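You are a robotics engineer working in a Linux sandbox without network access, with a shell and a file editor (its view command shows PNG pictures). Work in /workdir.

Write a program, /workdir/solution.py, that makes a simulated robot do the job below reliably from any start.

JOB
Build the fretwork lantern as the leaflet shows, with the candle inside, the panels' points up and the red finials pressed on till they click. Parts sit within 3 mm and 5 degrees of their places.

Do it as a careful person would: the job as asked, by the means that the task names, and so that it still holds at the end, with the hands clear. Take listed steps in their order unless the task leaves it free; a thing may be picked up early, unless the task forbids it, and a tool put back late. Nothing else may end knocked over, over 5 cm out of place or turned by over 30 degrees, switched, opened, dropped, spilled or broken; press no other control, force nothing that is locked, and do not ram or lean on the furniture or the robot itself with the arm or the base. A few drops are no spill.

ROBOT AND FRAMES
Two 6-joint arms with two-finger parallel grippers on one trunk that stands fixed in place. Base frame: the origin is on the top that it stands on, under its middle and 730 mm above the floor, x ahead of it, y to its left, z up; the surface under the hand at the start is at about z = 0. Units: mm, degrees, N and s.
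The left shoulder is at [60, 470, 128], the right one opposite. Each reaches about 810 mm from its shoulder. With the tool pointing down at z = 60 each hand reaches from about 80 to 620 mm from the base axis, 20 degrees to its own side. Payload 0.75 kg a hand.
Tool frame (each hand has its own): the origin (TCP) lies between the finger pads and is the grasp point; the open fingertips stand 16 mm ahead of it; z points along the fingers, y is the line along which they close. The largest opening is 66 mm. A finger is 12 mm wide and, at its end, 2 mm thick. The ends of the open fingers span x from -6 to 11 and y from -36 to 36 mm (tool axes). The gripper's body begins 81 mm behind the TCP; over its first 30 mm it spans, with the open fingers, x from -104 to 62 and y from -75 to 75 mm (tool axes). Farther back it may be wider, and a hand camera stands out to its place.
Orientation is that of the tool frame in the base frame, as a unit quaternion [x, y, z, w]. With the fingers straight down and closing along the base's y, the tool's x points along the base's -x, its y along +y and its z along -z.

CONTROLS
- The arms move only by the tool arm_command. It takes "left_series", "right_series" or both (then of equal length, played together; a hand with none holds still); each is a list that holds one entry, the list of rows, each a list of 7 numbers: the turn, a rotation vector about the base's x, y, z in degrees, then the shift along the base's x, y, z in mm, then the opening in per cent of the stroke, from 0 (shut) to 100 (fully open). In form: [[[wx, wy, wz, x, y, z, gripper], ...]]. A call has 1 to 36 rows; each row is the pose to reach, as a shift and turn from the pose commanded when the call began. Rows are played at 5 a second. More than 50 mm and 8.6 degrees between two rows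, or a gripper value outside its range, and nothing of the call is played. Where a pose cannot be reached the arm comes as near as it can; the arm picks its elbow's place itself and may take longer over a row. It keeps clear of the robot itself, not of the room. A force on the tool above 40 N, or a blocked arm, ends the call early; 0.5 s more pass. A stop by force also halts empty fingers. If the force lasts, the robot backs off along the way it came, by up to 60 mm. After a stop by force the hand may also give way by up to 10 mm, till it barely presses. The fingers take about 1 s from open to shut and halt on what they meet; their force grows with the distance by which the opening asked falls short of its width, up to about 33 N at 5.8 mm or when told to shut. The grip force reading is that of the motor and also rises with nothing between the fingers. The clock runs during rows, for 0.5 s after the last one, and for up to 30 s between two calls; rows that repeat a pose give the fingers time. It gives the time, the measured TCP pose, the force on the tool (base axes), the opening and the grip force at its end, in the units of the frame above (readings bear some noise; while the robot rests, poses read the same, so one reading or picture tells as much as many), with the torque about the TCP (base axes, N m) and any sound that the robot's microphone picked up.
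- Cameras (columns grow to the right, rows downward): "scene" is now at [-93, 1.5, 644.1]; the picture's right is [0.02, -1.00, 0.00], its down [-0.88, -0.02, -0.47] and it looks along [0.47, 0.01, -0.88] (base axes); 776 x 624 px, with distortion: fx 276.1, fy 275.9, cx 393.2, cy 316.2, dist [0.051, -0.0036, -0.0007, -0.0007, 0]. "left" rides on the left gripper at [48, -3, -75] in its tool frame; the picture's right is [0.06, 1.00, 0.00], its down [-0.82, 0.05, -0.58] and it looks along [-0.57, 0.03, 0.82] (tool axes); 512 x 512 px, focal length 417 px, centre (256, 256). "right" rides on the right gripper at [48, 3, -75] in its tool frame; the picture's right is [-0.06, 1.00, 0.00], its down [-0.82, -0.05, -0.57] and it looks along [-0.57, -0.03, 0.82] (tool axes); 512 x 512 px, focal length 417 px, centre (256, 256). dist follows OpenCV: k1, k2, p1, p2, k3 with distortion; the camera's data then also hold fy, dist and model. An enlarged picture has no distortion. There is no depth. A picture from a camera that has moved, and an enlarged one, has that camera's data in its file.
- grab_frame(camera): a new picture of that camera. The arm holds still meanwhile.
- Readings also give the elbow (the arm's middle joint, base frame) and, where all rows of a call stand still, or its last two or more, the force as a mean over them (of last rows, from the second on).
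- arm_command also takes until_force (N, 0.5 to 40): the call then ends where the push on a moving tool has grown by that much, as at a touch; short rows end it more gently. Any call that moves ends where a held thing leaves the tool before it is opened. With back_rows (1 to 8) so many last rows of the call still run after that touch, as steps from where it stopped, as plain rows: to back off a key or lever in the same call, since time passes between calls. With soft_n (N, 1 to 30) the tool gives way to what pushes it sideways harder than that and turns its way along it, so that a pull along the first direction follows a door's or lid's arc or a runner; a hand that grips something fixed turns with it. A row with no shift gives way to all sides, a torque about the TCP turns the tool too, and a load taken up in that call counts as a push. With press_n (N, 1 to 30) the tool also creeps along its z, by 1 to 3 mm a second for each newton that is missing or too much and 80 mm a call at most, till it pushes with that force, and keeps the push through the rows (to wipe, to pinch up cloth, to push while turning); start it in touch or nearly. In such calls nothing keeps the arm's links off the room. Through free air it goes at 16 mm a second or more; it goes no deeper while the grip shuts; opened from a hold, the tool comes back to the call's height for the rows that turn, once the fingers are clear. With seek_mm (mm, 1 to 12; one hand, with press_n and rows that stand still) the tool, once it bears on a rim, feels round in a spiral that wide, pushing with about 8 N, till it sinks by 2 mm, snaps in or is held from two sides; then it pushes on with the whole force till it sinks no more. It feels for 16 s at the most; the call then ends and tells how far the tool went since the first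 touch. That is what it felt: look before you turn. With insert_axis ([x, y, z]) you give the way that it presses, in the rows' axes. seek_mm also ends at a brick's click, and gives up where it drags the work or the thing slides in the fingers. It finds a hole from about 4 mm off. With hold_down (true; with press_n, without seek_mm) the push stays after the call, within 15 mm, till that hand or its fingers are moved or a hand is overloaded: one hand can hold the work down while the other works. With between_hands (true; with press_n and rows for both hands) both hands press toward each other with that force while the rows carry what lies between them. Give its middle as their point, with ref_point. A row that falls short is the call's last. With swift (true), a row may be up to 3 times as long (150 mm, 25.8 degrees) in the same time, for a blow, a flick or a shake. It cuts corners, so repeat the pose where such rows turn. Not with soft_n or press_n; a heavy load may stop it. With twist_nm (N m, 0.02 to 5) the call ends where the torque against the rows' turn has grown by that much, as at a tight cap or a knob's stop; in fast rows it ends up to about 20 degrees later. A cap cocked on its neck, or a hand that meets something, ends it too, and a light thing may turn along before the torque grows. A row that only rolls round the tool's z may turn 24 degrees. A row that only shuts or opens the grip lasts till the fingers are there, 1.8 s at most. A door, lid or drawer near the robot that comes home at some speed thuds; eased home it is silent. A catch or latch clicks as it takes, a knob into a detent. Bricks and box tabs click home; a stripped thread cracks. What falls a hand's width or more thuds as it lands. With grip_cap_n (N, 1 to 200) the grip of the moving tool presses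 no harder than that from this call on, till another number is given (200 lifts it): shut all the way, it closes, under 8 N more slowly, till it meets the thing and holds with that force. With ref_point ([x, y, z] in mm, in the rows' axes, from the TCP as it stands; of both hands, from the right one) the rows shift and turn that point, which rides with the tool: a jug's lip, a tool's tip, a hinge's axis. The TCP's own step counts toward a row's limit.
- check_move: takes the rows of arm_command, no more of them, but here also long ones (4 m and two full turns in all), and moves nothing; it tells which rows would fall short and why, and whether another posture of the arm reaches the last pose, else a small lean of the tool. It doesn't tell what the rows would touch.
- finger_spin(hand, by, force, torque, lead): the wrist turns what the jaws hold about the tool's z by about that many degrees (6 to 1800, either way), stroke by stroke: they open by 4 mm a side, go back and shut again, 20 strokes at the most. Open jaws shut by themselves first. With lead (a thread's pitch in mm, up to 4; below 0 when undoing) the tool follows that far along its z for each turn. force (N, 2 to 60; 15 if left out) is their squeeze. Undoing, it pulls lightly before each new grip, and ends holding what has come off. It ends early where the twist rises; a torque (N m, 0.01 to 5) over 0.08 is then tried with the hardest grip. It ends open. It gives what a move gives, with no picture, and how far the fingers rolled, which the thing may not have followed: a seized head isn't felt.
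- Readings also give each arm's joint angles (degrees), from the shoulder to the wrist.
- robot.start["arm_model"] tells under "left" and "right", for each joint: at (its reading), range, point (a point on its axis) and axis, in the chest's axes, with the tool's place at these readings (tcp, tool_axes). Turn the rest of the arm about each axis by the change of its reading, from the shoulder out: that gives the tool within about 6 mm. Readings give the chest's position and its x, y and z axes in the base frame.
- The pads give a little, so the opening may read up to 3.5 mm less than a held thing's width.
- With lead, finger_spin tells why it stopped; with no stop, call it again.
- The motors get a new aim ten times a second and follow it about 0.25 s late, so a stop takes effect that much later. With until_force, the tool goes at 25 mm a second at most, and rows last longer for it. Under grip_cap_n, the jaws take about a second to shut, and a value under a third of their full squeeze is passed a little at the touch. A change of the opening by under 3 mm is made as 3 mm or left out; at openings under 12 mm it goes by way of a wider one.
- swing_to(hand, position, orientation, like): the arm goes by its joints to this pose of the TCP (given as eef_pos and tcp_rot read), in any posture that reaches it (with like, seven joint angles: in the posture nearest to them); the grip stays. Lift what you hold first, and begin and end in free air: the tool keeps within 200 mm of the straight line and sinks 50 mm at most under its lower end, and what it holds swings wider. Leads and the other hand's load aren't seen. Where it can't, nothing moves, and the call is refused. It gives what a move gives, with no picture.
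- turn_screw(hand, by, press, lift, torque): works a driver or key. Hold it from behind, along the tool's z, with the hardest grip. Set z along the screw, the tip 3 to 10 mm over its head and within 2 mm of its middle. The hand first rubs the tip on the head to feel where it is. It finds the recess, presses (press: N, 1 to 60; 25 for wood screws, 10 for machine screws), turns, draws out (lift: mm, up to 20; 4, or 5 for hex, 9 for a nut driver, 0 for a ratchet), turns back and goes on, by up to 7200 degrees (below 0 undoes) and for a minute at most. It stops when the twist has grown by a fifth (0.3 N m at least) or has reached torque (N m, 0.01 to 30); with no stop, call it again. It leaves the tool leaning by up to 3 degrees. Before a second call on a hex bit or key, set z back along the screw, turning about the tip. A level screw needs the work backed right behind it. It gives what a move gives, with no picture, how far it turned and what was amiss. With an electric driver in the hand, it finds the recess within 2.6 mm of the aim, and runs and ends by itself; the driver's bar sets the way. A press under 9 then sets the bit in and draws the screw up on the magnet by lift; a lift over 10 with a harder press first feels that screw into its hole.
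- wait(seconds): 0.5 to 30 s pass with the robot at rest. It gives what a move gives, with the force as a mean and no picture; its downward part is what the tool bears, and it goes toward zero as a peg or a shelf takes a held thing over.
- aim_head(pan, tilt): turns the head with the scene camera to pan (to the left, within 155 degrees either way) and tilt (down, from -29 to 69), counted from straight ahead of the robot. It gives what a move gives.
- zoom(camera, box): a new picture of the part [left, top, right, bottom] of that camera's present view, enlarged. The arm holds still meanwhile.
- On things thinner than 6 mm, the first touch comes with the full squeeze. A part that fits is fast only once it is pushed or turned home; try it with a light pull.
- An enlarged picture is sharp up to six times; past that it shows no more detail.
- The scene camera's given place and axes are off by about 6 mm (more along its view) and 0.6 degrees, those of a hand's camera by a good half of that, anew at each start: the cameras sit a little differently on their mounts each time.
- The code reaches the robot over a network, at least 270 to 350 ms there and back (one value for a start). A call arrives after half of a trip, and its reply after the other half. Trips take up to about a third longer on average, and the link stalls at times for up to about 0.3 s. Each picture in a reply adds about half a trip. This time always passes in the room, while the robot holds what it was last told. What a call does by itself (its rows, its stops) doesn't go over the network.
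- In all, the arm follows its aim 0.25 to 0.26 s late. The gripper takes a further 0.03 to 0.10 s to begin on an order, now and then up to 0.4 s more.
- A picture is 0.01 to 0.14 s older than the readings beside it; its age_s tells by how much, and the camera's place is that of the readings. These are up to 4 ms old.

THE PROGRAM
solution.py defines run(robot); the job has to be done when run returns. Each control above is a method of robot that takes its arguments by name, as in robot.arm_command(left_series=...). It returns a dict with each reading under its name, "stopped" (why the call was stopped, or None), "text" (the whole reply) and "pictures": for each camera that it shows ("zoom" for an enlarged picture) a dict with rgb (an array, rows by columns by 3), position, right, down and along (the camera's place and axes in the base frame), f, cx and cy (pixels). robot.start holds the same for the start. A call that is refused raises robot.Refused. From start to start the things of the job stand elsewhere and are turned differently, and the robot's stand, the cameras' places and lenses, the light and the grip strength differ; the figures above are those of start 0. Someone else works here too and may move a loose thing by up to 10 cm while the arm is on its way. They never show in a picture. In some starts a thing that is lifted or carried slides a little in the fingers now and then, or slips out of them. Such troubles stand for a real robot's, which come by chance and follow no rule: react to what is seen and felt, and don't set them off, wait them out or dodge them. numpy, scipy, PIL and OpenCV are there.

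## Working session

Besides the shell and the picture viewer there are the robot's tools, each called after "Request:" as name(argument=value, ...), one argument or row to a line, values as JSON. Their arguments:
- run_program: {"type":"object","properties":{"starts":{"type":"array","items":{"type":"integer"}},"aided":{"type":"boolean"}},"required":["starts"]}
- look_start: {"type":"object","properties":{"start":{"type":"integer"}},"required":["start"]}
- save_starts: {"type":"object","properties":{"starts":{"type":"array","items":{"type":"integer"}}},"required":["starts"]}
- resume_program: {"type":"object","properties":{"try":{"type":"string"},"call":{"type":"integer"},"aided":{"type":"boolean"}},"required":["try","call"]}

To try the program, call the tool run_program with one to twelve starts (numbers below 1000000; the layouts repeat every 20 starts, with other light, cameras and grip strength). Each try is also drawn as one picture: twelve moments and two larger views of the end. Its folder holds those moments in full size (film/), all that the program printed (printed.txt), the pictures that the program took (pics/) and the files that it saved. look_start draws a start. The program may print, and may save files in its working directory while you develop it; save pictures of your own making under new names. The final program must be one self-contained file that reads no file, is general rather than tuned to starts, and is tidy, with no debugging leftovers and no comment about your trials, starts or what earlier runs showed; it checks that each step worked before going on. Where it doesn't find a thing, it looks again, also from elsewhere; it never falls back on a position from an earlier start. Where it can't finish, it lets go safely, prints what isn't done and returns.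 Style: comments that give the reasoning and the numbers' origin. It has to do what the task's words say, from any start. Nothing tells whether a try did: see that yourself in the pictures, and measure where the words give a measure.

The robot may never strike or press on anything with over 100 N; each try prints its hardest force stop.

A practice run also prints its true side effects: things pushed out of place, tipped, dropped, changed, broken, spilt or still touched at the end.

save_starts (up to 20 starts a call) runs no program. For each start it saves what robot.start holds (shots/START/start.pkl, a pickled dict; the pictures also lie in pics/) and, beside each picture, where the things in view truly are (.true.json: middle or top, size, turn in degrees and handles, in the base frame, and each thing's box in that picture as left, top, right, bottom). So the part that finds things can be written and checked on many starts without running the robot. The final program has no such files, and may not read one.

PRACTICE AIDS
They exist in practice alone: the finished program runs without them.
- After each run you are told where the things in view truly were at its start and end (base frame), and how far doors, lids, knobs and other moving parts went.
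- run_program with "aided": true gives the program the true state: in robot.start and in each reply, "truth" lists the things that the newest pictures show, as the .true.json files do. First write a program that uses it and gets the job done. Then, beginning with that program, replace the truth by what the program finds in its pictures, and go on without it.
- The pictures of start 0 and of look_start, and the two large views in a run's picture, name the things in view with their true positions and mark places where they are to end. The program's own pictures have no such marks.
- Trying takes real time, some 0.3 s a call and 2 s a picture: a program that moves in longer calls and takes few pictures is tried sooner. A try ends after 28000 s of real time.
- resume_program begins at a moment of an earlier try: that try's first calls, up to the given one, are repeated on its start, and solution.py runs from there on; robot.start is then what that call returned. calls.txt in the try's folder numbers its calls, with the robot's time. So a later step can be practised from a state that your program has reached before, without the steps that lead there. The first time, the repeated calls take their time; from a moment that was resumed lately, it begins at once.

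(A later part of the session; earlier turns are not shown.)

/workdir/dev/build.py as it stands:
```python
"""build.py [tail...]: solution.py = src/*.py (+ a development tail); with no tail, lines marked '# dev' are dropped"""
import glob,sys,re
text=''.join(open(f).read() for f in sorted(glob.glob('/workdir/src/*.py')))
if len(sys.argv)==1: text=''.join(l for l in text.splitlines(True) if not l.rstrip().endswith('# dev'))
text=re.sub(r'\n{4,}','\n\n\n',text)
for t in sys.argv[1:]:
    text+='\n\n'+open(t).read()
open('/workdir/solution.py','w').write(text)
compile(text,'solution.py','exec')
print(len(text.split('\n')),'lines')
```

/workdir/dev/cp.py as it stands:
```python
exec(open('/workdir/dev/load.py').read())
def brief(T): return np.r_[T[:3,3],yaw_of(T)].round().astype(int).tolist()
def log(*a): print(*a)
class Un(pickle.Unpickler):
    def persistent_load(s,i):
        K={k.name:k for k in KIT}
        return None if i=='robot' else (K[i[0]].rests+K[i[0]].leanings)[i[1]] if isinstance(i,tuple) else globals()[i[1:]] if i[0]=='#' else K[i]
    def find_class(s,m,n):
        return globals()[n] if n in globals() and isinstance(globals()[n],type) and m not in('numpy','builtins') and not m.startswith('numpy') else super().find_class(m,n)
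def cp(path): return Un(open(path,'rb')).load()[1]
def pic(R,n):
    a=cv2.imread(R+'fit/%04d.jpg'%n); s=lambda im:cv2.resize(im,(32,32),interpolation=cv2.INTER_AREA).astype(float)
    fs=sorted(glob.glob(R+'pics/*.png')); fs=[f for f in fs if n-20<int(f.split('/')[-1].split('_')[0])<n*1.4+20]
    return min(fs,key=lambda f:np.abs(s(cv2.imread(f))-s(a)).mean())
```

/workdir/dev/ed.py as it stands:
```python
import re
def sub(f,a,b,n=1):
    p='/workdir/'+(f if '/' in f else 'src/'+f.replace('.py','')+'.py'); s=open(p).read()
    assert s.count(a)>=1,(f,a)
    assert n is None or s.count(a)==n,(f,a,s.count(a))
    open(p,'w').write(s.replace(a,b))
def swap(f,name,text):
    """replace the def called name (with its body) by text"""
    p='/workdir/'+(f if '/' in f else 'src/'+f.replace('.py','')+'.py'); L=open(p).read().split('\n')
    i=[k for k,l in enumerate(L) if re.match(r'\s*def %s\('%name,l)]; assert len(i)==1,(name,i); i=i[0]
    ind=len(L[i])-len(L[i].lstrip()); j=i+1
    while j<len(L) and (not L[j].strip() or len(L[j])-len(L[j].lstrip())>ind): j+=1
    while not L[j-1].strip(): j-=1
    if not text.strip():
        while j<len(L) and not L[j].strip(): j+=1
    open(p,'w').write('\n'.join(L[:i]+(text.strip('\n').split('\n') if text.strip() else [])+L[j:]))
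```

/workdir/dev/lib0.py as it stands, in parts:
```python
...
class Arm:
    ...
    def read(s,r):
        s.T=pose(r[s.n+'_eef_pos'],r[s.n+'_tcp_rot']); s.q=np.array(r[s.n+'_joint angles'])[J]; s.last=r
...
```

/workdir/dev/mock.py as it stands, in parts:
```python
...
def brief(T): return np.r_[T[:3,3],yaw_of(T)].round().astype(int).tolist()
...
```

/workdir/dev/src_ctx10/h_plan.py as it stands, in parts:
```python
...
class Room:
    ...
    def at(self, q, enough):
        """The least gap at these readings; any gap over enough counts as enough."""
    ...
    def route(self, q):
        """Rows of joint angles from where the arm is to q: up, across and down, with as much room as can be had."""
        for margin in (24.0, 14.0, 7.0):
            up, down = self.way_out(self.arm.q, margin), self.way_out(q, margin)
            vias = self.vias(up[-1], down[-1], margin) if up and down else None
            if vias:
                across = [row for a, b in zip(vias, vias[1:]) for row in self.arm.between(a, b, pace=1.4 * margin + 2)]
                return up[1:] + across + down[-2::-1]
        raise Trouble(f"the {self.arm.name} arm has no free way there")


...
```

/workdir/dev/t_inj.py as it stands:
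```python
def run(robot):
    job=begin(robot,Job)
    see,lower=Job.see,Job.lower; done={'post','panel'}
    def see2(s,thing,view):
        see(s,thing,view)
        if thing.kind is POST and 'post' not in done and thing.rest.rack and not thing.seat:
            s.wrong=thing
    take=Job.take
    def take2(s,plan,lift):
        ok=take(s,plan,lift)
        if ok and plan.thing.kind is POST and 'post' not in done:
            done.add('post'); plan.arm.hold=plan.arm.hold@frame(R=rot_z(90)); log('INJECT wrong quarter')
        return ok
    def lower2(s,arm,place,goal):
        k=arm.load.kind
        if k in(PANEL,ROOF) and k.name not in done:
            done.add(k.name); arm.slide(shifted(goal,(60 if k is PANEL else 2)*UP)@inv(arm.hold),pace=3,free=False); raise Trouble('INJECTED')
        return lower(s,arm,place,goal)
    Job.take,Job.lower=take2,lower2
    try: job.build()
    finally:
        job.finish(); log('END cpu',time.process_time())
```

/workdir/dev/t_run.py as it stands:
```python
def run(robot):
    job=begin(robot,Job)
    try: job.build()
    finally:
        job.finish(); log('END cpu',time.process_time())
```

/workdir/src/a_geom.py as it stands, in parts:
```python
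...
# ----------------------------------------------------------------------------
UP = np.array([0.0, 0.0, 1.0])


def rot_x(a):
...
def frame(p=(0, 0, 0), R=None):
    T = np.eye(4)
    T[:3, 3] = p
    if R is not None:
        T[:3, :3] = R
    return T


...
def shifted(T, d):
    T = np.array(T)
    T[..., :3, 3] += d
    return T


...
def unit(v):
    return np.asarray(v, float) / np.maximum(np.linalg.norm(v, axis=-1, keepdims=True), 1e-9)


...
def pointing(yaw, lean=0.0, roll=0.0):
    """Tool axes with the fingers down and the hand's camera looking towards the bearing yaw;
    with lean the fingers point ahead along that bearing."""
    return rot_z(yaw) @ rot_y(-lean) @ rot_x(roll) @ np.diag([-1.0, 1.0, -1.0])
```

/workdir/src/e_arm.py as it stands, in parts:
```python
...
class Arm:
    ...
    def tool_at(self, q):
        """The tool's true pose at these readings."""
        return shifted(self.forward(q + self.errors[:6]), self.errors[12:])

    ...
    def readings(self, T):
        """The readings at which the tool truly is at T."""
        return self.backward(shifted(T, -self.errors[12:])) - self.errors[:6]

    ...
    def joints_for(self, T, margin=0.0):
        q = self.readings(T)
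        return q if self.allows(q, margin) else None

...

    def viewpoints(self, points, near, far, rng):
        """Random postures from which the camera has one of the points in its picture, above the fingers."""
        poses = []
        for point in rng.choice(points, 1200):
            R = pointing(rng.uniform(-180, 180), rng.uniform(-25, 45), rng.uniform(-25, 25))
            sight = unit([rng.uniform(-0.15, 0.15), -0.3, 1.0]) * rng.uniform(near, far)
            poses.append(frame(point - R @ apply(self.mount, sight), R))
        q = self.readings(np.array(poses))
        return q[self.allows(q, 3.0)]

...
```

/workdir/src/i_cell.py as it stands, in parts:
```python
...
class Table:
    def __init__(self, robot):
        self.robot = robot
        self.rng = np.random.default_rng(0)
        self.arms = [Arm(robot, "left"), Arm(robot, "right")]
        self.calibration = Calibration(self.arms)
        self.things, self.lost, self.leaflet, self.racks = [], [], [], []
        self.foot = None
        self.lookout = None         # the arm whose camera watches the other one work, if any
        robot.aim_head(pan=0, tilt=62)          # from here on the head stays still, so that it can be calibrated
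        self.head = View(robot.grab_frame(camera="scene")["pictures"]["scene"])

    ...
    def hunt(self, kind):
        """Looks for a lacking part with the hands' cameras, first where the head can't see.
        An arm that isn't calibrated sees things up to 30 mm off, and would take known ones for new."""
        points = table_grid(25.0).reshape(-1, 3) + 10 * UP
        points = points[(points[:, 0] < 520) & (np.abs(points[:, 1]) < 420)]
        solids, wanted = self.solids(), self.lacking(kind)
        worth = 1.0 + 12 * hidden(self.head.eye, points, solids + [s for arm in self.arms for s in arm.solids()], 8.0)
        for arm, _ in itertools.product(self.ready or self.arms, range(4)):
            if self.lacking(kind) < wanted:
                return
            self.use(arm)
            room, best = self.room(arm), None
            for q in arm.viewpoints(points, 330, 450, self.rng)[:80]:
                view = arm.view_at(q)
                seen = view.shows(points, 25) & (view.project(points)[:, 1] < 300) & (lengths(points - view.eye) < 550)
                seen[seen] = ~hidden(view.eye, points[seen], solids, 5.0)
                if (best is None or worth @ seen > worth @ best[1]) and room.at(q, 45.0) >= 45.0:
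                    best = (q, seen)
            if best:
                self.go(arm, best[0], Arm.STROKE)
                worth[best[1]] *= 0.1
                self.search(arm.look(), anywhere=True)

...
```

```bash
cd /workdir; grep -v settle runs/049_start90/log.txt | head -40 | cut -c1-200; sed -n '188,200p' runs/048_start90/log.txt | cut -c1-200
```

```text
529 0 roof direct right 0.3 lean 10 [352.7, -158.5, 12.4, -0.4, 0.0, 179.2] [269.9, 42.3, 127.0, -0.0, -0.0, -109.9]
533 1140    seen 0.95 [-0.21 -0.26  0.42  1.07 -0.6   0.14]
540 1154    hold [-0.31  0.57 -1.18  0.7   0.05 -0.29] 34.2
543 1161 TROUBLE the lantern isn't where it was
553 1167    lantern 0.47 424 [ 3.32  0.14  0.04  0.03  0.02 -2.31]
561 1181    lantern 0.63 1191 [ 0.07 -0.67  0.3  -0.04 -0.   -0.27]
564 1196 TROUBLE the lantern isn't where it was
574 1202    lantern 0.44 535 [-2.03 -0.2  -0.09  0.13 -0.14 -0.21]
582 1215    lantern 0.62 1192 [ 0.11 -0.68  0.37 -0.06 -0.05 -0.27]
590 1246 roof direct right 0.4 lean 10 [353.0, -158.9, 13.5, 0.1, -1.8, 89.3] [269.9, 42.3, 127.0, 0.0, 0.0, 160.1]
592 1251    seen 0.93 [-0.45  0.14  0.25 -1.44  0.18 -0.77]
599 1264    hold [ 0.08  0.47  2.14 -1.2  -0.3  -0.19] 34.2
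602 1271 TROUBLE the lantern isn't where it was
612 1277    lantern 0.45 419 [ 3.02  0.12  0.03  0.04  0.01 -2.32]
620 1292    lantern 0.63 1192 [ 0.08 -0.67  0.36 -0.05 -0.03 -0.28]
623 1308 TROUBLE the lantern isn't where it was
633 1314    lantern 0.37 533 [-4.85 -4.28  0.03  0.07 -0.03 10.15]
634 1328    ! arm_command stopped in row 27 (right hand): the held thing left the tool; the commanded pose is now the measured one ['heard: thud', 'stopped in row 27 (right hand): the held thing left 
634 1328 TROUBLE the right arm was stopped: stopped in row 27 (right hand): the held thing left the tool; the commanded pose is now the measured one
647 1339    lantern 0.62 1191 [ 0.09 -0.64  0.34 -0.04 -0.02 -0.25]
647 1339    found roof 0 [291.3, -479.7, 3.1, 0.2, 0.1, 20.7]
647 1339 roof direct right 2.1 lean 0 [291.3, -479.7, 3.1, -0.1, 0.3, -159.3] [269.9, 42.3, 127.0, 0.0, 0.0, 160.1]
649 1354    seen 0.93 [ 0.83 -3.08 -1.17  0.63  0.88  0.69]
655 1365    hold [-0.37  0.56  2.19  1.09 -1.    0.71] 34.0
656 1371    ! arm_command stopped in row 20 (right hand): the held thing left the tool; the commanded pose is now the measured one ['heard: thud', 'stopped in row 20 (right hand): the held thing left 
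656 1371 TROUBLE the right arm was stopped: stopped in row 20 (right hand): the held thing left the tool; the commanded pose is now the measured one
669 1384    lantern 0.59 1195 [-3.5   0.78  0.29 -0.05 -0.05 -0.01]
669 1384    found roof 0 [385.8, -41.8, 12.7, -6.8, -6.4, 88.1]
669 1384 roof direct right 0.4 lean 0 [385.8, -41.8, 12.7, -13.1, 0.3, 177.7] [266.4, 43.1, 127.0, 0.0, 0.0, 160.1]
671 1403    seen 0.97 [ 2.54 -0.49 -1.14  1.27 -1.1  -0.37]
678 1416    hold [-0.65  0.49  1.3  -1.1  -0.71 -0.79] 34.2
681 1424 TROUBLE the lantern isn't where it was
691 1430    lantern 0.24 793 [-39.95   1.33  -0.02  -0.03   0.06   2.02]
699 1445    lantern 0.6 1196 [-0.55  0.17  0.19 -0.03 -0.06 -0.04]
702 1461 TROUBLE the lantern isn't where it was
712 1467    lantern 0.27 804 [-37.35  -1.41   0.02  -0.01  -0.02   5.87]
720 1483    lantern 0.59 1195 [-0.67  0.11  0.28 -0.03 -0.03  0.01]
723 1503    SLID 1.0 [ 1.04  0.23 -8.06  0.36 -1.56 -0.69]
729 1523 END cpu 78.556692496
529 1125 roof direct right 0.3 lean 10 [352.7, -158.5, 12.4, -0.4, 0.0, 179.2] [269.9, 42.3, 127.0, -0.0, -0.0, -109.9]
533 1141    seen 0.94 [-0.14 -0.2   0.62  1.02 -0.68  0.12]
535 1146       settle [-0.79 -0.71 -0.62] [-0.09  0.13  0.12] [-0.01 -0.02  0.16  0.07 -0.   -0.18]
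536 1148       settle [2.15 2.47 0.91] [ 0.47 -0.35  0.16] [-0.03  0.09 -0.3   0.07 -0.4  -0.18]
540 1154    hold [ 0.47  0.57  0.87  1.09  0.62 -0.25] 34.0
543 1162       guides [-0.1   0.83 -0.22 -0.21  0.04 -0.5   0.17 -0.5 ]
543 1162    aim 0 miss [2.01 1.02 3.4 ] turn [-0.77  0.08 -0.01] reg [-0.  0.  0.]
544 1165       settle [-0.95 -0.23 -7.45] [-0.93  0.3   0.09] [ 0.14  0.73  0.04 -0.18  0.19  0.05]
545 1167       settle [-0.87  1.36 -3.09] [-0.1   0.09  0.08] [ 0.14  0.33  0.01  0.02 -0.21  0.05]
549 1172       guides [-0.13  0.16 -0.22 -0.21 -0.25 -0.15 -0.01 -0.57]
549 1172    try 1 miss [ 0.95  0.7  -4.95] -4.1 turn [ 0.52 -0.58 -0.12] F [2.1, 3.1, 1.1] reg [0. 0. 0.]
550 1176 TROUBLE INJECTED
554 1182    drawn out 0.86 [ 0.08  0.   -0.07  0.72 -0.34  0.14]
```

View /workdir/runs/049_start90/film.png

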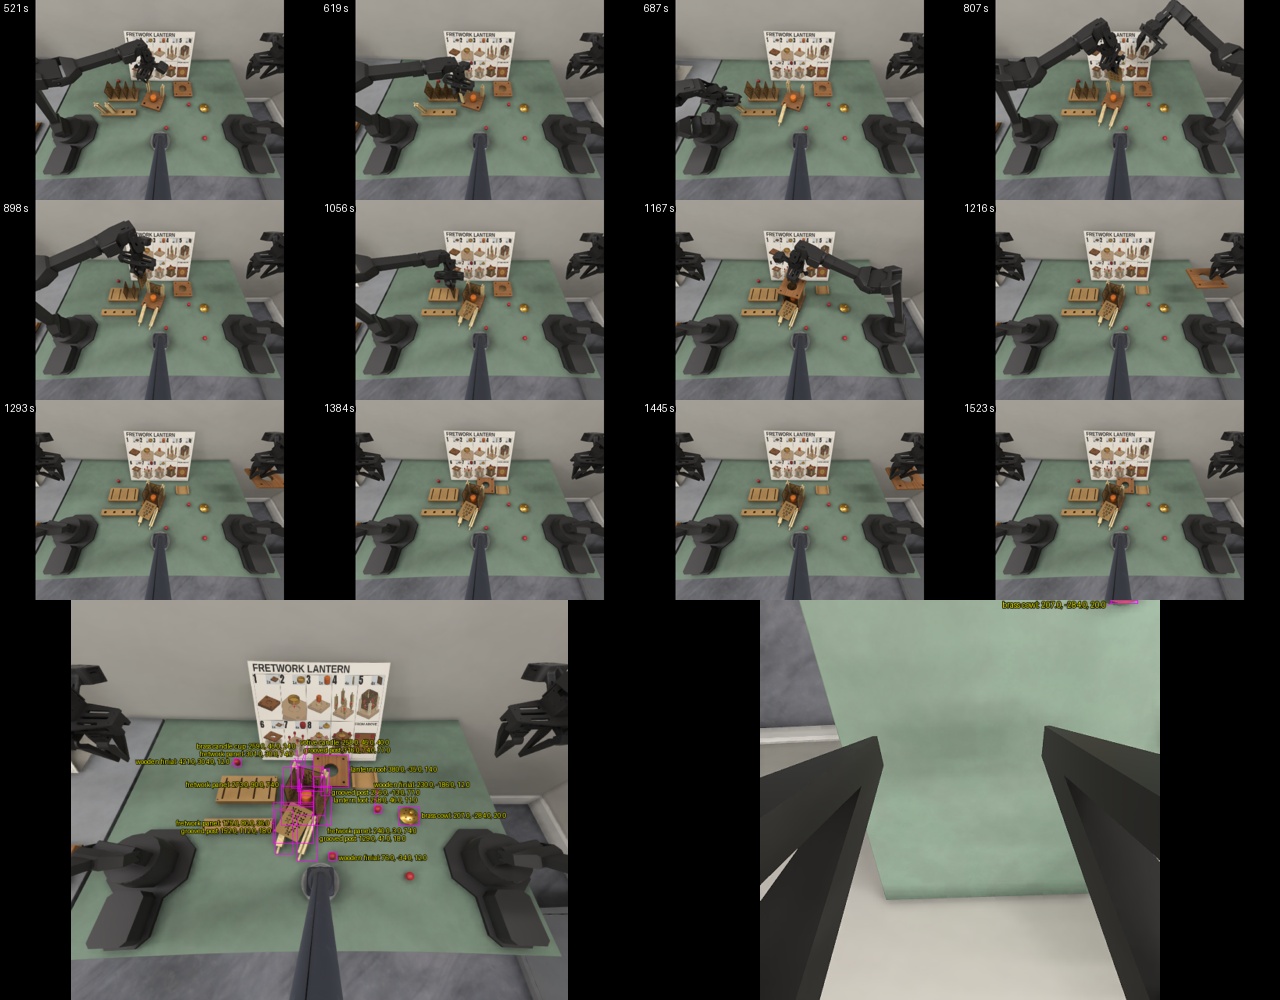

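```bash
cd /workdir; sed -i "s/done={'post','panel'}/done=set()/" dev/t_inj.py; python3 dev/build.py dev/common.py dev/t_inj.py
```

```text
2459 lines
```

Request:
run_program(
  starts=[101,106],
)

```text
start 101: the program ran to its end; ended at 444 s after 202 calls; force stops 0; side effects: none; picture: runs/050_start101/film.png
truly, at the start (base frame, mm): lantern foot middle [342.0, 39.0, 11.0], turned 165.0 degrees; grooved post middle [273.0, 336.0, 75.0], turned 0.0 degrees; fretwork panel middle [403.0, 322.0, 56.0], turned 0.0 degrees; grooved post middle [273.0, 282.0, 75.0], turned 90.0 degrees; fretwork panel middle [403.0, 268.0, 56.0], turned 0.0 degrees; grooved post middle [273.0, 228.0, 75.0], turned -90.0 degrees; fretwork panel middle [403.0, 218.0, 56.0], turned 0.0 degrees; grooved post middle [273.0, 174.0, 75.0], turned 0.0 degrees; fretwork panel middle [403.0, 168.0, 56.0], turned 0.0 degrees; brass candle cup middle [96.0, 53.0, 7.0], turned -50.0 degrees; votive candle middle [109.0, -230.0, 20.0], turned 85.0 degrees; lantern roof middle [418.0, -129.0, 15.0], turned -89.0 degrees; brass cowl middle [216.0, -140.0, 20.0], turned 118.0 degrees; wooden finial middle [280.0, -270.0, 12.0], turned -18.0 degrees; wooden finial middle [342.0, -265.0, 12.0], turned 111.0 degrees; wooden finial middle [435.0, -312.0, 12.0], turned -131.0 degrees
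truly, at the end (base frame, mm): lantern foot middle [271.0, 36.0, 11.0], turned 160.0 degrees; grooved post middle [273.0, 336.0, 75.0], turned 0.0 degrees; fretwork panel middle [403.0, 322.0, 56.0], turned 0.0 degrees; grooved post middle [273.0, 281.0, 75.0], turned -1.0 degrees; fretwork panel middle [403.0, 268.0, 56.0], turned 0.0 degrees; grooved post middle [273.0, 228.0, 75.0], turned -90.0 degrees; fretwork panel middle [403.0, 218.0, 56.0], turned 0.0 degrees; grooved post middle [273.0, 174.0, 75.0], turned 0.0 degrees; fretwork panel middle [403.0, 168.0, 56.0], turned 0.0 degrees; brass candle cup middle [271.0, 36.0, 24.0], turned -85.0 degrees; votive candle middle [272.0, 36.0, 40.0], turned 79.0 degrees; lantern roof middle [418.0, -129.0, 15.0], turned -89.0 degrees; brass cowl middle [216.0, -140.0, 20.0], turned 118.0 degrees; wooden finial middle [280.0, -270.0, 12.0], turned -18.0 degrees; wooden finial middle [342.0, -265.0, 12.0], turned 111.0 degrees; wooden finial middle [435.0, -312.0, 12.0], turned -131.0 degrees
Trouble: the post can't be put in its place as it is held.
Trouble: the post can't be put in its place as it is held.
Trouble: the left arm has no free way there.
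Trouble: the left arm has no free way there.
Trouble: the left arm has no free way there.
Trouble: the left arm has no free way there.
Trouble: the left arm has no free way there.
Trouble: the left arm has no free way there.
Trouble: the left arm has no free way there.
Not yet built in: post (4), panel (4), roof (1), finial (4), cowl (1)

start 106: the program ran to its end; ended at 1612 s after 753 calls; force stops 0; side effects: none; picture: runs/050_start106/film.png
truly, at the start (base frame, mm): lantern foot middle [190.0, 42.0, 11.0], turned -89.0 degrees; grooved post middle [173.0, 336.0, 75.0], turned 0.0 degrees; fretwork panel middle [303.0, 322.0, 56.0], turned 0.0 degrees; grooved post middle [173.0, 282.0, 75.0], turned 90.0 degrees; fretwork panel middle [303.0, 268.0, 56.0], turned 0.0 degrees; grooved post middle [173.0, 228.0, 75.0], turned -90.0 degrees; fretwork panel middle [303.0, 218.0, 56.0], turned 0.0 degrees; grooved post middle [173.0, 174.0, 75.0], turned 0.0 degrees; fretwork panel middle [303.0, 168.0, 56.0], turned 0.0 degrees; brass candle cup middle [66.0, -161.0, 7.0], turned -152.0 degrees; votive candle middle [150.0, -76.0, 20.0], turned 18.0 degrees; lantern roof middle [348.0, -155.0, 17.0], turned -90.0 degrees; brass cowl middle [316.0, 22.0, 20.0], turned 96.0 degrees; wooden finial middle [222.0, -220.0, 12.0], turned 128.0 degrees; wooden finial middle [165.0, -340.0, 12.0], turned -39.0 degrees; wooden finial middle [252.0, -292.0, 12.0], turned 70.0 degrees
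truly, at the end (base frame, mm): lantern foot middle [259.0, 30.0, 11.0], turned -111.0 degrees; grooved post middle [200.0, 3.0, 77.0], turned 159.0 degrees; fretwork panel middle [302.0, 13.0, 74.0], turned 69.0 degrees; grooved post middle [233.0, 89.0, 77.0], turned 70.0 degrees; fretwork panel middle [276.0, 72.0, 74.0], turned -20.0 degrees; grooved post middle [286.0, -30.0, 77.0], turned -111.0 degrees; fretwork panel middle [217.0, 45.0, 74.0], turned -111.0 degrees; grooved post middle [319.0, 56.0, 77.0], turned -21.0 degrees; fretwork panel middle [243.0, -14.0, 74.0], turned 159.0 degrees; brass candle cup middle [259.0, 30.0, 24.0], turned -157.0 degrees; votive candle middle [259.0, 31.0, 40.0], turned 27.0 degrees; lantern roof middle [259.0, 30.0, 132.0], turned -21.0 degrees; brass cowl middle [259.0, 29.0, 150.0], turned 104.0 degrees; wooden finial middle [286.0, -30.0, 149.0], turned 108.0 degrees; wooden finial middle [200.0, 3.0, 149.0], turned -104.0 degrees; wooden finial middle [233.0, 89.0, 149.0], turned -155.0 degrees
Trouble: the post doesn't sit in its place.
Trouble: INJECTED.
Trouble: INJECTED.
Trouble: the finial isn't where it was.
The lantern is built.
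```

```bash
cd /workdir; tail -22 runs/050_start101/log.txt | cut -c1-200; sed -n '/^class Room/,/def route/p' src/h_plan.py; tail -2 runs/050_start101/plays.txt
```

```text
171 386       settle [-0.22 -1.04  0.9 ] [-0.19 -0.01 -0.  ] [ 0.09 -0.09 -0.11  0.09  0.05  0.03]
172 388       settle [-0.52  0.71 -0.49] [ 0.16 -0.03 -0.13] [ 0.13 -0.05  0.15 -0.11  0.05  0.03]
176 396    SLID 0.93 [-0.39  0.02  0.56  0.13  7.37  0.31]
176 396       settle [-11.32  -2.31   1.33] [0.19 7.34 0.44] [ -5.1    0.9   -4.34  11.72   0.12 -12.74]
177 400       settle [-1.46 -0.45  0.15] [0.21 0.21 0.04] [ 0.31  0.17 -0.28  0.37  0.44 -0.16]
178 402       settle [ 0.72  1.75 -0.31] [-0.07 -0.19  0.47] [-0.05 -0.1   0.25 -0.33  0.14  0.64]
182 410    SLID 0.94 [-0.26 -0.03  0.86  0.44  6.92 -0.43]
182 410       settle [-12.41   0.88   1.  ] [ 0.37  6.94 -0.29] [ -4.7   -1.18  -3.2   11.03  -1.95 -13.19]
183 412       settle [ 0.13  0.35 -0.68] [-0.    0.12 -0.07] [-0.23 -0.01  0.1   0.02 -0.29 -0.14]
184 414       settle [ 0.58 -1.25  0.93] [-0.19  0.04  0.05] [-0.15  0.03 -0.25  0.12 -0.09 -0.14]
188 422    SLID 0.92 [-0.16  0.02  0.65 -0.25  6.24 -0.72]
188 422       settle [-8.75 -4.32  0.66] [-0.24  6.18 -0.61] [ -4.35  -1.58  -2.97   8.15  -4.15 -10.78]
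189 425       settle [-0.91  0.02 -0.83] [ 0.17  0.02 -0.14] [0.26 0.13 0.08 0.01 0.08 0.08]
190 427       settle [ 0.04 -0.37  0.48] [-0.3   0.03  0.05] [-0.09 -0.21  0.04  0.01 -0.12  0.08]
192 432 post direct left 0.5 lean 10 [274.3, 230.5, 19.8, 0.6, -0.3, -90.0] [212.4, 11.0, 22.0, 0.0, 0.0, 159.9]
192 432 TROUBLE the left arm has no free way there
194 434 TROUBLE the left arm has no free way there
196 437 TROUBLE the left arm has no free way there
198 439 TROUBLE the left arm has no free way there
200 442 TROUBLE the left arm has no free way there
202 444 TROUBLE the left arm has no free way there
202 444 END cpu 69.07212844
class Room:
    """Tells how much room an arm has, with its fingers at some opening and maybe a part in them."""

    def __init__(self, arm, solids, opening, load=None, hold=None):
        self.arm = arm
        self.planes = [np.c_[s.planes[:, :3] @ T[:3, :3].T, s.planes[:, 3] - s.planes[:, :3] @ T[:3, :3].T @ T[:3, 3]]
                       for s, T in solids]
        corners = [apply(T, s.corners) for s, T in solids]
        self.low, self.high = np.array([c.min(axis=0) for c in corners]), np.array([c.max(axis=0) for c in corners])
        finger = FINGER_POINTS + (0, opening / 2, 0)
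        self.points = np.vstack([finger, finger * (1, -1, 1), BODY_POINTS])
        # The fingertips are known best; farther up the hand, up to 6 mm are kept in reserve.
        self.reserve = np.clip((10 - self.points[:, 2]) / 15, 0, 6)
        if load is not None:
            self.points = np.vstack([self.points, apply(hold, load.cloud)])
            self.reserve = np.r_[self.reserve, np.zeros(len(load.cloud))]
        self.reserve = np.r_[self.reserve, np.full(8, 45.0)]        # the forearm's half thickness

    def at(self, q, enough):
        """The least gap at these readings; any gap over enough counts as enough."""
        elbow, wrist, tool = self.arm.links(q + self.arm.errors[:6])
        points = np.vstack([apply(tool, self.points), np.linspace(wrist, 0.6 * elbow + 0.4 * wrist, 8)])
        points += self.arm.errors[12:]
        gap = min(enough, (points[:, 2] - self.reserve).min())
        low, high = points - (self.reserve + enough)[:, None], points + (self.reserve + enough)[:, None]
        for k in np.flatnonzero(((self.low < high.max(axis=0)) & (self.high > low.min(axis=0))).all(axis=1)):
            near = ((low < self.high[k]) & (high > self.low[k])).all(axis=1)
            if near.any():
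                planes = self.planes[k]
                gap = min(gap, ((points[near] @ planes[:, :3].T + planes[:, 3]).max(axis=1) - self.reserve[near]).min())
        return gap

    def along(self, T, way, margin):
        """The least gap, up to 8 mm, as the tool moves from T by way; below zero where that takes a joint
        within margin of its limit."""
        path = self.arm.readings(np.array([shifted(T, way * t) for t in np.linspace(1, 0, 2 + int(norm(way) / 12))]))
        return min(self.at(q, 8.0) for q in path) if self.arm.allows(path, margin).all() else -99.0

    def way_out(self, q, margin):
        """Joint angles from q to where the arm has margin to spare: straight up, or else back along the fingers."""
        T, least = self.arm.tool_at(q), min(self.at(q, margin), 3.0) - 1.0
        for way in (UP, -T[:3, 2], unit(UP + unit(self.arm.shoulder - T[:3, 3]))):
            path = [q]
            while path[-1] is not None and least <= (gap := self.at(path[-1], margin)) < margin:
                path.append(self.arm.joints_for(shifted(T, 10.0 * len(path) * way), margin=-1.0))
            if path[-1] is not None and gap >= margin:
                return path
        return None

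    def is_clear(self, a, b, margin):
        steps = int(np.abs(b - a) @ SWEEP / max(margin, 12)) + 2
        order = sorted(np.linspace(0, 1, steps + 1)[1:-1], key=lambda t: abs(t - 0.5) * 7 % 1)
        return all(self.at(a + (b - a) * t, margin) >= 0.9 * margin for t in order)

    def vias(self, a, b, margin):
        """Postures to pass on the way from a to b: the shortest way through a web of random ones."""
        if self.is_clear(a, b, margin):
            return [a, b]
        rng = np.random.default_rng(0)
        drawn = a + (b - a) * rng.uniform(-0.1, 1.1, (90, 1)).clip(0, 1)
        drawn += rng.normal(size=(90, 6)) * (9, 10, 12, 0, 10, 0)
        drawn = np.clip(drawn - np.outer(rng.uniform(0, 1, 90), (0, 18, 0, 0, 0, 0)), Arm.LOW + 1, Arm.HIGH - 1)
        nodes = np.array([a, b] + [q for q in drawn if self.at(q, margin + 5) >= margin + 5])
        cost = lengths((nodes[:, None] - nodes[None]) * SWEEP) + 60.0
        checked = set()
        for _ in range(150):
            distance, before = dijkstra(cost, indices=1, return_predecessors=True)
            if not np.isfinite(distance[0]):
                break
            way = [0]
            while way[-1] != 1:
                way.append(before[way[-1]])
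            for i, j in zip(way, way[1:]):
                if (i, j) not in checked and not self.is_clear(nodes[i], nodes[j], margin):
                    cost[i, j] = cost[j, i] = np.inf
                    break
                checked.add((i, j))
            else:
                return list(nodes[way])
        return None

    def route(self, q):
201 -1 76.523 -15.107 150.549 -74.584 54.747 -52.441 76.653 -14.798 151.097 -74.4 54.8 -52.4 0.4 0.3 0.5 -0.03 0.01 -0.04
202 1 14.106 -32.8 113.755 -4.179 97.472 12.04 13.888 -32.526 114.026 -4.1 97.5 12.1 1.1 0.7 1.2 -0.01 0.01 0.05
```

```bash
cd /workdir; cat > /tmp/e.py <<'EOF'
exec(open('/workdir/dev/ed.py').read())
swap('h_plan','way_out','''
    def way_out(self, q, margin, give):
        """Joint angles from q to where the arm has margin to spare: straight up, or else back along the fingers,
        as nearly as the joints allow. A tight gap may shrink by give on the way."""
        T, least = self.arm.tool_at(q), min(self.at(q, margin), 3.0) - give
        for way in (UP, -T[:3, 2], unit(UP + unit(self.arm.shoulder - T[:3, 3]))):
            path = [q]
            for far in range(10, 300, 10):
                gap = self.at(path[-1], margin)
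                if gap >= margin:
                    return path
                path.append(np.clip(self.arm.readings(shifted(T, far * way)), Arm.LOW - 1, Arm.HIGH + 1))
                if gap < least or not np.abs(path[-1] - path[-2]).max() < 7:        # too long for a row, or too far
                    break
        return None
''')
sub('h_plan','''        for margin in (24.0, 14.0, 7.0):
            up, down = self.way_out(self.arm.q, margin), self.way_out(q, margin)
''','''        for margin, give in ((24.0, 1.0), (14.0, 1.0), (7.0, 1.0), (7.0, 6.0)):
            up, down = self.way_out(self.arm.q, margin, give), self.way_out(q, margin, 1.0)
''')
sub('h_plan','''        rng = np.random.default_rng(0)
        drawn = a + (b - a) * rng.uniform(-0.1, 1.1, (90, 1)).clip(0, 1)
        drawn += rng.normal(size=(90, 6)) * (9, 10, 12, 0, 10, 0)
        drawn = np.clip(drawn - np.outer(rng.uniform(0, 1, 90), (0, 18, 0, 0, 0, 0)), Arm.LOW + 1, Arm.HIGH - 1)
''','''        drawn = a + (b - a) * RANDOM.uniform(-0.1, 1.1, (120, 1)).clip(0, 1)
        drawn += RANDOM.normal(size=(120, 6)) * (9, 10, 12, 0, 10, 0)
        drawn[:, 1] -= RANDOM.uniform(0, 18, 120)       # the shoulder lifts the hand over things
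        drawn = np.clip(drawn, Arm.LOW + 1, Arm.HIGH - 1)
''')
sub('h_plan','for _ in range(150):','for _ in range(250):')
sub('a_geom','UP = np.array([0.0, 0.0, 1.0])\n','UP = np.array([0.0, 0.0, 1.0])\nRANDOM = np.random.default_rng(0)\n')
sub('e_arm','def viewpoints(self, points, near, far, rng):','def viewpoints(self, points, near, far):')
sub('e_arm','''        for point in rng.choice(points, 1200):
            R = pointing(rng.uniform(-180, 180), rng.uniform(-25, 45), rng.uniform(-25, 25))
            sight = unit([rng.uniform(-0.15, 0.15), -0.3, 1.0]) * rng.uniform(near, far)
''','''        for point in RANDOM.choice(points, 1200):
            R = pointing(RANDOM.uniform(-180, 180), RANDOM.uniform(-25, 45), RANDOM.uniform(-25, 25))
            sight = unit([RANDOM.uniform(-0.15, 0.15), -0.3, 1.0]) * RANDOM.uniform(near, far)
''')
sub('i_cell','        self.rng = np.random.default_rng(0)\n','')
sub('i_cell',', self.rng)',')',None)
sub('j_job',', self.rng)',')',None)
EOF
python3 /tmp/e.py; grep -n "rng" src/*.py dev/mock.py | cut -c1-140; python3 dev/build.py && python3 dev/lint.py -a; cat dev/mockall; cat > /tmp/t5.py <<'EOF'
exec(open('/workdir/dev/cp.py').read())
j=cp('/workdir/runs/050_start101/cp_install2.pkl'); arm=j.arms[0]
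arm.q=np.array([76.653,-14.798,151.097,-74.4,54.8,-52.4]); arm.opening=arm.asked=34.
room=j.room(arm); print(brief(arm.tool),room.at(arm.q,24))
p=room.route(arm.joints_for(frame([250,430,260],pointing(0)))); print(len(p)); print(np.array([np.r_[arm.tool_at(q)[:3,3],room.at(q,24)] for q in p[:8]]))
EOF
python3 /tmp/t5.py
```

```text
src/a_geom.py:22:RANDOM = np.random.default_rng(0)
src/d_fit.py:140:    rng = np.random.default_rng(0)
src/d_fit.py:174:            drawn = (rng.standard_normal((draws, 6)) @ (share * root).T).astype(np.float32)
dev/mock.py:4:LINES=[]; RNG=np.random.default_rng(0)
dev/mock.py:13:        rb=Rb(n); s.arms=[Arm(rb,'left'),Arm(rb,'right')]; s.head=sceneview(n); s.things=[]; s.racks=[]; s.site=None; s.place
2342 lines
attribute? 137 hull.equations
attribute? 138 hull.simplices
attribute? 2314 contextlib.suppress
attribute? 137 hull.equations
unused: []
long: []
#!/bin/bash
cd /workdir; (OMP_NUM_THREADS=1 python3 dev/mock.py 0 1 2 3 4 5 6 7 8 9 > /tmp/m1.txt 2>&1 &  OMP_NUM_THREADS=1 python3 dev/mock.py 10 11 12 13 14 15 16 17 18 19 > /tmp/m2.txt 2>&1; wait); cat /tmp/m1.txt /tmp/m2.txt
[265, 285, 99, 174] 4.48511043160712
41
[[266.86 287.01 108.66   2.78]
 [266.86 287.01 118.66   3.28]
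 [266.86 287.01 128.66   3.85]
 [266.86 287.01 138.66   4.41]
 [266.86 287.01 148.66  10.48]
 [266.86 287.01 158.66  11.9 ]
 [266.86 287.01 168.66  17.83]
 [266.86 287.01 178.66  23.75]]
```

```bash
cd /workdir; sed -i 's/; s.rng=[^;]*;/;/' dev/mock.py; (dev/mockall > /tmp/mockall.txt 2>&1 &) ; python3 - <<'EOF'
import json,glob
for f in glob.glob('/workdir/shots/15/pics/*scene.true.json'):
    d=json.load(open(f))
    for t in (d if isinstance(d,list) else d.get('things',d)): print({k:v for k,v in t.items() if k not in('box',)})
EOF
ls shots/15/pics; cat dev/mock.py | head -60
```

```text
{'name': 'lantern foot', 'centre': [58.0, 261.0, 11.0], 'size': [128.0, 128.0, 22.0], 'yaw': 128.0, 'tilt': 0, 'foot_top_z': [0.0, 22.0]}
{'name': 'grooved post', 'centre': [173.0, 336.0, 75.0], 'size': [20.0, 20.0, 142.0], 'yaw': 0.0, 'tilt': 0, 'foot_top_z': [4.0, 146.0]}
{'name': 'fretwork panel', 'centre': [303.0, 322.0, 56.0], 'size': [81.0, 4.0, 104.0], 'yaw': 0.0, 'tilt': 2, 'foot_top_z': [4.0, 108.0]}
{'name': 'grooved post', 'centre': [173.0, 282.0, 75.0], 'size': [20.0, 20.0, 142.0], 'yaw': 90.0, 'tilt': 0, 'foot_top_z': [4.0, 146.0]}
{'name': 'fretwork panel', 'centre': [303.0, 268.0, 56.0], 'size': [81.0, 4.0, 104.0], 'yaw': 0.0, 'tilt': 2, 'foot_top_z': [4.0, 108.0]}
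{'name': 'grooved post', 'centre': [173.0, 228.0, 75.0], 'size': [20.0, 20.0, 142.0], 'yaw': -90.0, 'tilt': 0, 'foot_top_z': [4.0, 146.0]}
{'name': 'fretwork panel', 'centre': [303.0, 218.0, 56.0], 'size': [81.0, 4.0, 104.0], 'yaw': 0.0, 'tilt': 2, 'foot_top_z': [4.0, 108.0]}
{'name': 'grooved post', 'centre': [173.0, 174.0, 75.0], 'size': [20.0, 20.0, 142.0], 'yaw': 0.0, 'tilt': 0, 'foot_top_z': [4.0, 146.0]}
{'name': 'fretwork panel', 'centre': [303.0, 168.0, 56.0], 'size': [81.0, 4.0, 104.0], 'yaw': 0.0, 'tilt': 2, 'foot_top_z': [4.0, 108.0]}
{'name': 'brass candle cup', 'centre': [267.0, -46.0, 7.0], 'size': [46.0, 46.0, 14.0], 'yaw': -84.0, 'tilt': 0, 'foot_top_z': [0.0, 14.0]}
{'name': 'votive candle', 'centre': [199.0, -188.0, 20.0], 'size': [38.0, 38.0, 40.0], 'yaw': -133.0, 'tilt': 0, 'foot_top_z': [0.0, 40.0]}
{'name': 'lantern roof', 'centre': [343.0, -154.0, 17.0], 'size': [124.0, 124.0, 10.0], 'yaw': -91.0, 'tilt': 0, 'foot_top_z': [12.0, 22.0]}
{'name': 'brass cowl', 'centre': [195.0, -318.0, 20.0], 'size': [62.0, 62.0, 39.0], 'yaw': 153.0, 'tilt': 0, 'foot_top_z': [0.0, 39.0]}
{'name': 'wooden finial', 'centre': [254.0, 89.0, 12.0], 'size': [22.0, 22.0, 24.0], 'yaw': 61.0, 'tilt': 0, 'foot_top_z': [0.0, 24.0]}
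{'name': 'wooden finial', 'centre': [-69.0, -99.0, 12.0], 'size': [22.0, 22.0, 24.0], 'yaw': 172.0, 'tilt': 0, 'foot_top_z': [0.0, 24.0]}
{'name': 'wooden finial', 'centre': [140.0, -104.0, 12.0], 'size': [22.0, 22.0, 24.0], 'yaw': 70.0, 'tilt': 0, 'foot_top_z': [0.0, 24.0]}
000_left.json
000_left.png
000_left.true.json
000_right.json
000_right.png
000_right.true.json
000_scene.json
000_scene.png
000_scene.true.json
exec(open('/workdir/dev/load.py').read())
def brief(T): return np.r_[T[:3,3],yaw_of(T)].round().astype(int).tolist()
VERB=len(sys.argv)>1 and sys.argv[1]=='-v'
LINES=[]; RNG=np.random.default_rng(0)
def log(*a):
    LINES.append(' '.join(map(str,a)))
    if VERB: print(*a)
def checkpoint(*a): pass
NAMES=dict(foot=FOOT,cup=CUP,votive=CANDLE,post=POST,panel=PANEL,roof=ROOF,finial=FINIAL,cowl=COWL)
class Mock(Job):
    ready=property(lambda s:s.arms)
    def __init__(s,n):
        rb=Rb(n); s.arms=[Arm(rb,'left'),Arm(rb,'right')]; s.head=sceneview(n); s.things=[]; s.racks=[]; s.site=None; s.placed=False; s.rows=0; s.bad=[]; s.lookout=None
        s.leaflet=find_leaflet(s.head) if 0 else []
        for t in truths(n):
            k=next(v for w,v in NAMES.items() if w in t['name']); P=true_pose(t); P[2,3]=k.rests[0].pose[2,3]
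            s.things.append(Thing(k,P,k.rests[0]))
            if k.rests[0].rack: s.racks.append((k.rests[0].rack,P))
        s.foot=s.loose(FOOT)[0]
        for a in s.arms: a.q=a.joints_for(frame([250,-430*a.side,260],pointing(0)))
    def go(s,arm,q,opening=None):
        if q is None: raise Trouble('reach')
        if opening is not None: arm.asked=arm.opening=opening
        r=s.room(arm).route(q); s.rows+=len(r); arm.q=q
        if arm.load: s.top=max(apply(arm.tool_at(k)@arm.hold,arm.load.kind.cloud)[:,2].min() for k in r); log('      carried at',round(s.top))
    def take(s,plan,lift):
        arm=plan.arm; s.use(arm); T=plan.thing.pose@plan.turn@plan.grasp; s.go(arm,s.vantage(arm,T),plan.thing.kind.opening)
        arm.load,arm.hold=plan.thing,inv(plan.grasp); arm.q=arm.joints_for(shifted(T,lift*UP)); arm.asked=0; arm.opening=plan.thing.kind.width; return True
    def drop(s,arm,goal):
        t=arm.load; t.pose=goal; T=goal@inv(arm.hold); arm.load=arm.hold=None; arm.asked=arm.opening=t.kind.opening
        arm.q=arm.joints_for(shifted(T,-BACK_OFF*T[:3,2]),-2); t.rest=t.kind.standing; return t
    def set_down(s,arm,goal):
        s.go(arm,arm.joints_for(shifted(goal,12*UP)@inv(arm.hold))); s.drop(arm,goal)
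    def calibrate_all(s): s.use(None)
    def hunt_all(s): pass
    def hunt(s,kind): pass
    def install(s,kind,place):
        goals,rise=[shifted(s.foot.pose@place,kind.proud*UP)],s.rise(kind)-kind.proud
        if not s.loose(kind): return
        arm=s.fetch(s.loose(kind),goals,rise); H=arm.hold; bad=0
        for i in range(12):
            arm.hold=frame(PAD)@nudged(frame(),RNG.normal(size=6)*(1.5,.5,1.5,.5,1.5,.5))@frame(-PAD)@H
            try: s.go.__func__; g=s.station(arm,goals,rise); assert arm.joints_for(shifted(g,rise*UP)@inv(arm.hold)) is not None
            except Trouble: bad+=1
        if bad: s.bad.append((kind.name,bad))
        arm.hold=H; goal=s.station(arm,goals,rise)
        s.go(arm,arm.joints_for(shifted(goal,rise*UP)@inv(arm.hold)))
        if kind is PANEL:
            s.post_lookout(arm,kind,place)
            if not s.lookout: s.bad.append('nolookout')
        t=s.drop(arm,goal); t.pose=goals[0]; t.seat=t.place=place
for n in [int(a) for a in sys.argv[1:] if a!='-v'] or range(20):
    LINES.clear(); t0=time.time(); j=Mock(n); err=''
    try:
        j.choose_site(); t1=time.time()-t0; j.place_foot()
        for kind in KIT[1:]:
            for place in kind.seats: j.install(kind,place)
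    except Trouble as e: err='FAIL '+str(e)
    P=[l.split() for l in LINES if ' lean ' in l]
    print(n,*[l for l in LINES if l.startswith('site')],'%.0f/%.0fs'%(t1,time.time()-t0),err,j.bad or '','\n    ',' '.join('%s%s%s:%s/%s'%(p[0][:3],{'direct':'','RELAY':'*','ASIDE':'+'}[p[1]],p[2][0].upper(),p[3],p[5]) for p in P),'\n    ',*[' '.join(l.split()[1:2]+l.split()[-1:]) +';' for l in LINES if 'lookout' in l],flush=True)
```

View /workdir/shots/15/pics/000_scene.png

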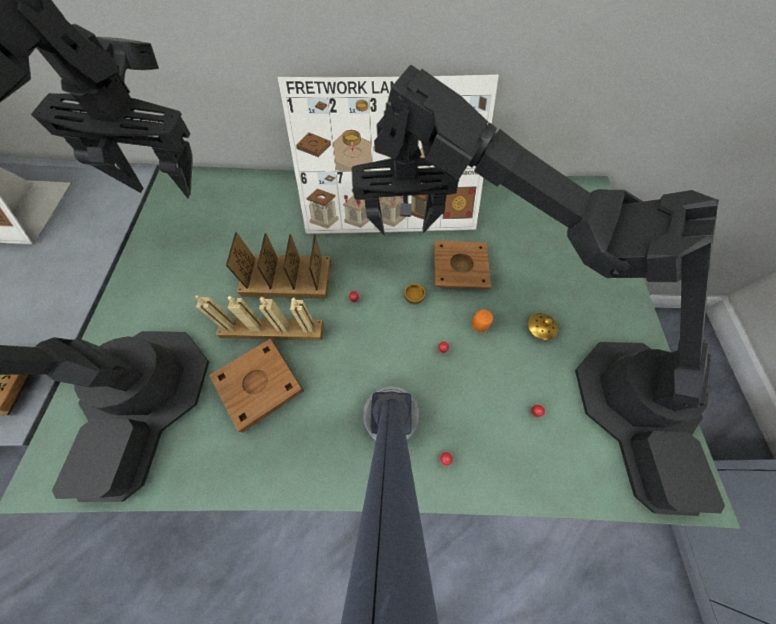

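```bash
cd /workdir; while pgrep -f mock.py >/dev/null; do sleep 5; done; grep -E "^[0-9]+ |Error" /tmp/mockall.txt | cut -c1-210; python3 dev/build.py dev/common.py dev/t_run.py
```

```text
0 site [250, 40, 0, 60] [inf, 8.4, 18.2] foot [220, 24, 0, 168] site [250, 40, 0, -120] [3.9, 5.9, 15.9] foot [250, 40, 0, -120] 5/34s   
1 site [260, 40, 0, 70] [9.8, 6.2, 16.2] foot [342, 39, 0, 165] site [260, 40, 0, 160] [4.2, 6.2, 16.2] foot [260, 40, 0, 160] 6/32s   
2 site [270, 60, 0, 80] [inf, 9.6, 19.6] foot [163, 17, 0, 131] site [270, 60, 0, -100] [4.3, 6.3, 16.3] foot [270, 60, 0, -100] 5/32s   
3 site [260, 50, 0, 70] [inf, 8.3, 18.3] foot [228, 40, 0, -85] site [260, 50, 0, -110] [5.3, 7.3, 17.3] foot [260, 50, 0, -110] 5/26s   
4 site [260, 40, 0, 70] [inf, 6.7, 16.7] foot [274, 1, 0, -96] site [260, 40, 0, -110] [4.5, 6.5, 16.5] foot [260, 40, 0, -110] 6/26s   
5 site [290, 20, 0, 60] [inf, 14.1, 24.1] foot [108, 209, 0, 134] site [290, 20, 0, 150] [6.9, 8.9, 18.9] foot [290, 20, 0, 150] 6/41s   
6 site [260, 40, 0, 70] [inf, 8.6, 18.6] foot [190, 42, 0, -89] site [260, 40, 0, -110] [4.4, 6.4, 16.4] foot [260, 40, 0, -110] 6/33s  [('post', 1)] 
7 site [260, 50, 0, 70] [inf, 8.6, 18.6] foot [175, -36, 0, 37] site [260, 50, 0, -110] [5.6, 7.6, 17.6] foot [260, 50, 0, -110] 8/29s   
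8 site [250, 50, 0, 70] [inf, 6.3, 16.3] foot [345, 14, 0, 114] site [250, 50, 0, -110] [3.8, 5.9, 15.8] foot [250, 50, 0, -110] 6/27s   
9 site [250, 50, 0, 70] [17.1, 4.9, 14.9] foot [109, 232, 0, -30] site [250, 50, 0, -110] [2.4, 4.4, 14.4] foot [250, 50, 0, -110] 6/30s   
10 site [260, 40, 0, 70] [inf, 7.6, 17.6] foot [246, 8, 0, -93] site [260, 40, 0, -110] [4.9, 6.9, 16.9] foot [260, 40, 0, -110] 6/33s   
11 site [160, 190, 0, 80] [inf, 14.1, 23.7] foot [419, -57, 0, -92] site [160, 190, 0, 80] [10.8, 12.8, 22.4] foot [160, 190, 0, 80] 5/35s   
12 site [272, 61, 0, 77] [4.2, 6.2, 16.2] foot [272, 61, 0, 77] site [272, 61, 0, 77] [4.2, 6.2, 16.2] foot [272, 61, 0, 77] 6/29s   
13 site [270, 70, 0, 80] [10.7, 7.3, 17.3] foot [336, 64, 0, -158] site [270, 70, 0, 80] [3.6, 5.6, 15.6] foot [270, 70, 0, 80] 6/32s   
14 site [260, 50, 0, 70] [7.7, 6.5, 16.5] foot [318, 47, 0, -3] site [260, 50, 0, 160] [3.5, 5.5, 15.5] foot [260, 50, 0, 160] 5/27s   
15 site [260, 60, 0, 80] [inf, 9.5, 19.5] foot [58, 261, 0, 128] 6/11s FAIL neither arm can bring the foot to its place  
16 site [300, 30, 0, 70] [inf, 10.6, 20.6] foot [425, 59, 0, -135] site [300, 30, 0, -20] [4.6, 6.6, 16.6] foot [300, 30, 0, -20] 6/35s  [('cowl', 1)] 
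17 site [260, 50, 0, 80] [inf, 7.8, 17.7] foot [228, 48, 0, -88] site [260, 50, 0, -100] [5.1, 7.2, 17.1] foot [260, 50, 0, -100] 6/36s   
18 site [260, 40, 0, 70] [8.1, 6.7, 16.7] foot [220, 38, 0, -117] site [260, 40, 0, -110] [4.6, 6.6, 16.6] foot [260, 40, 0, -110] 5/29s   
19 site [290, 20, 0, 60] [inf, 18.2, 26.7] foot [52, 224, 0, -52] site [290, 20, 0, -120] [6.7, 8.7, 18.7] foot [290, 20, 0, -120] 5/45s   
2446 lines
```

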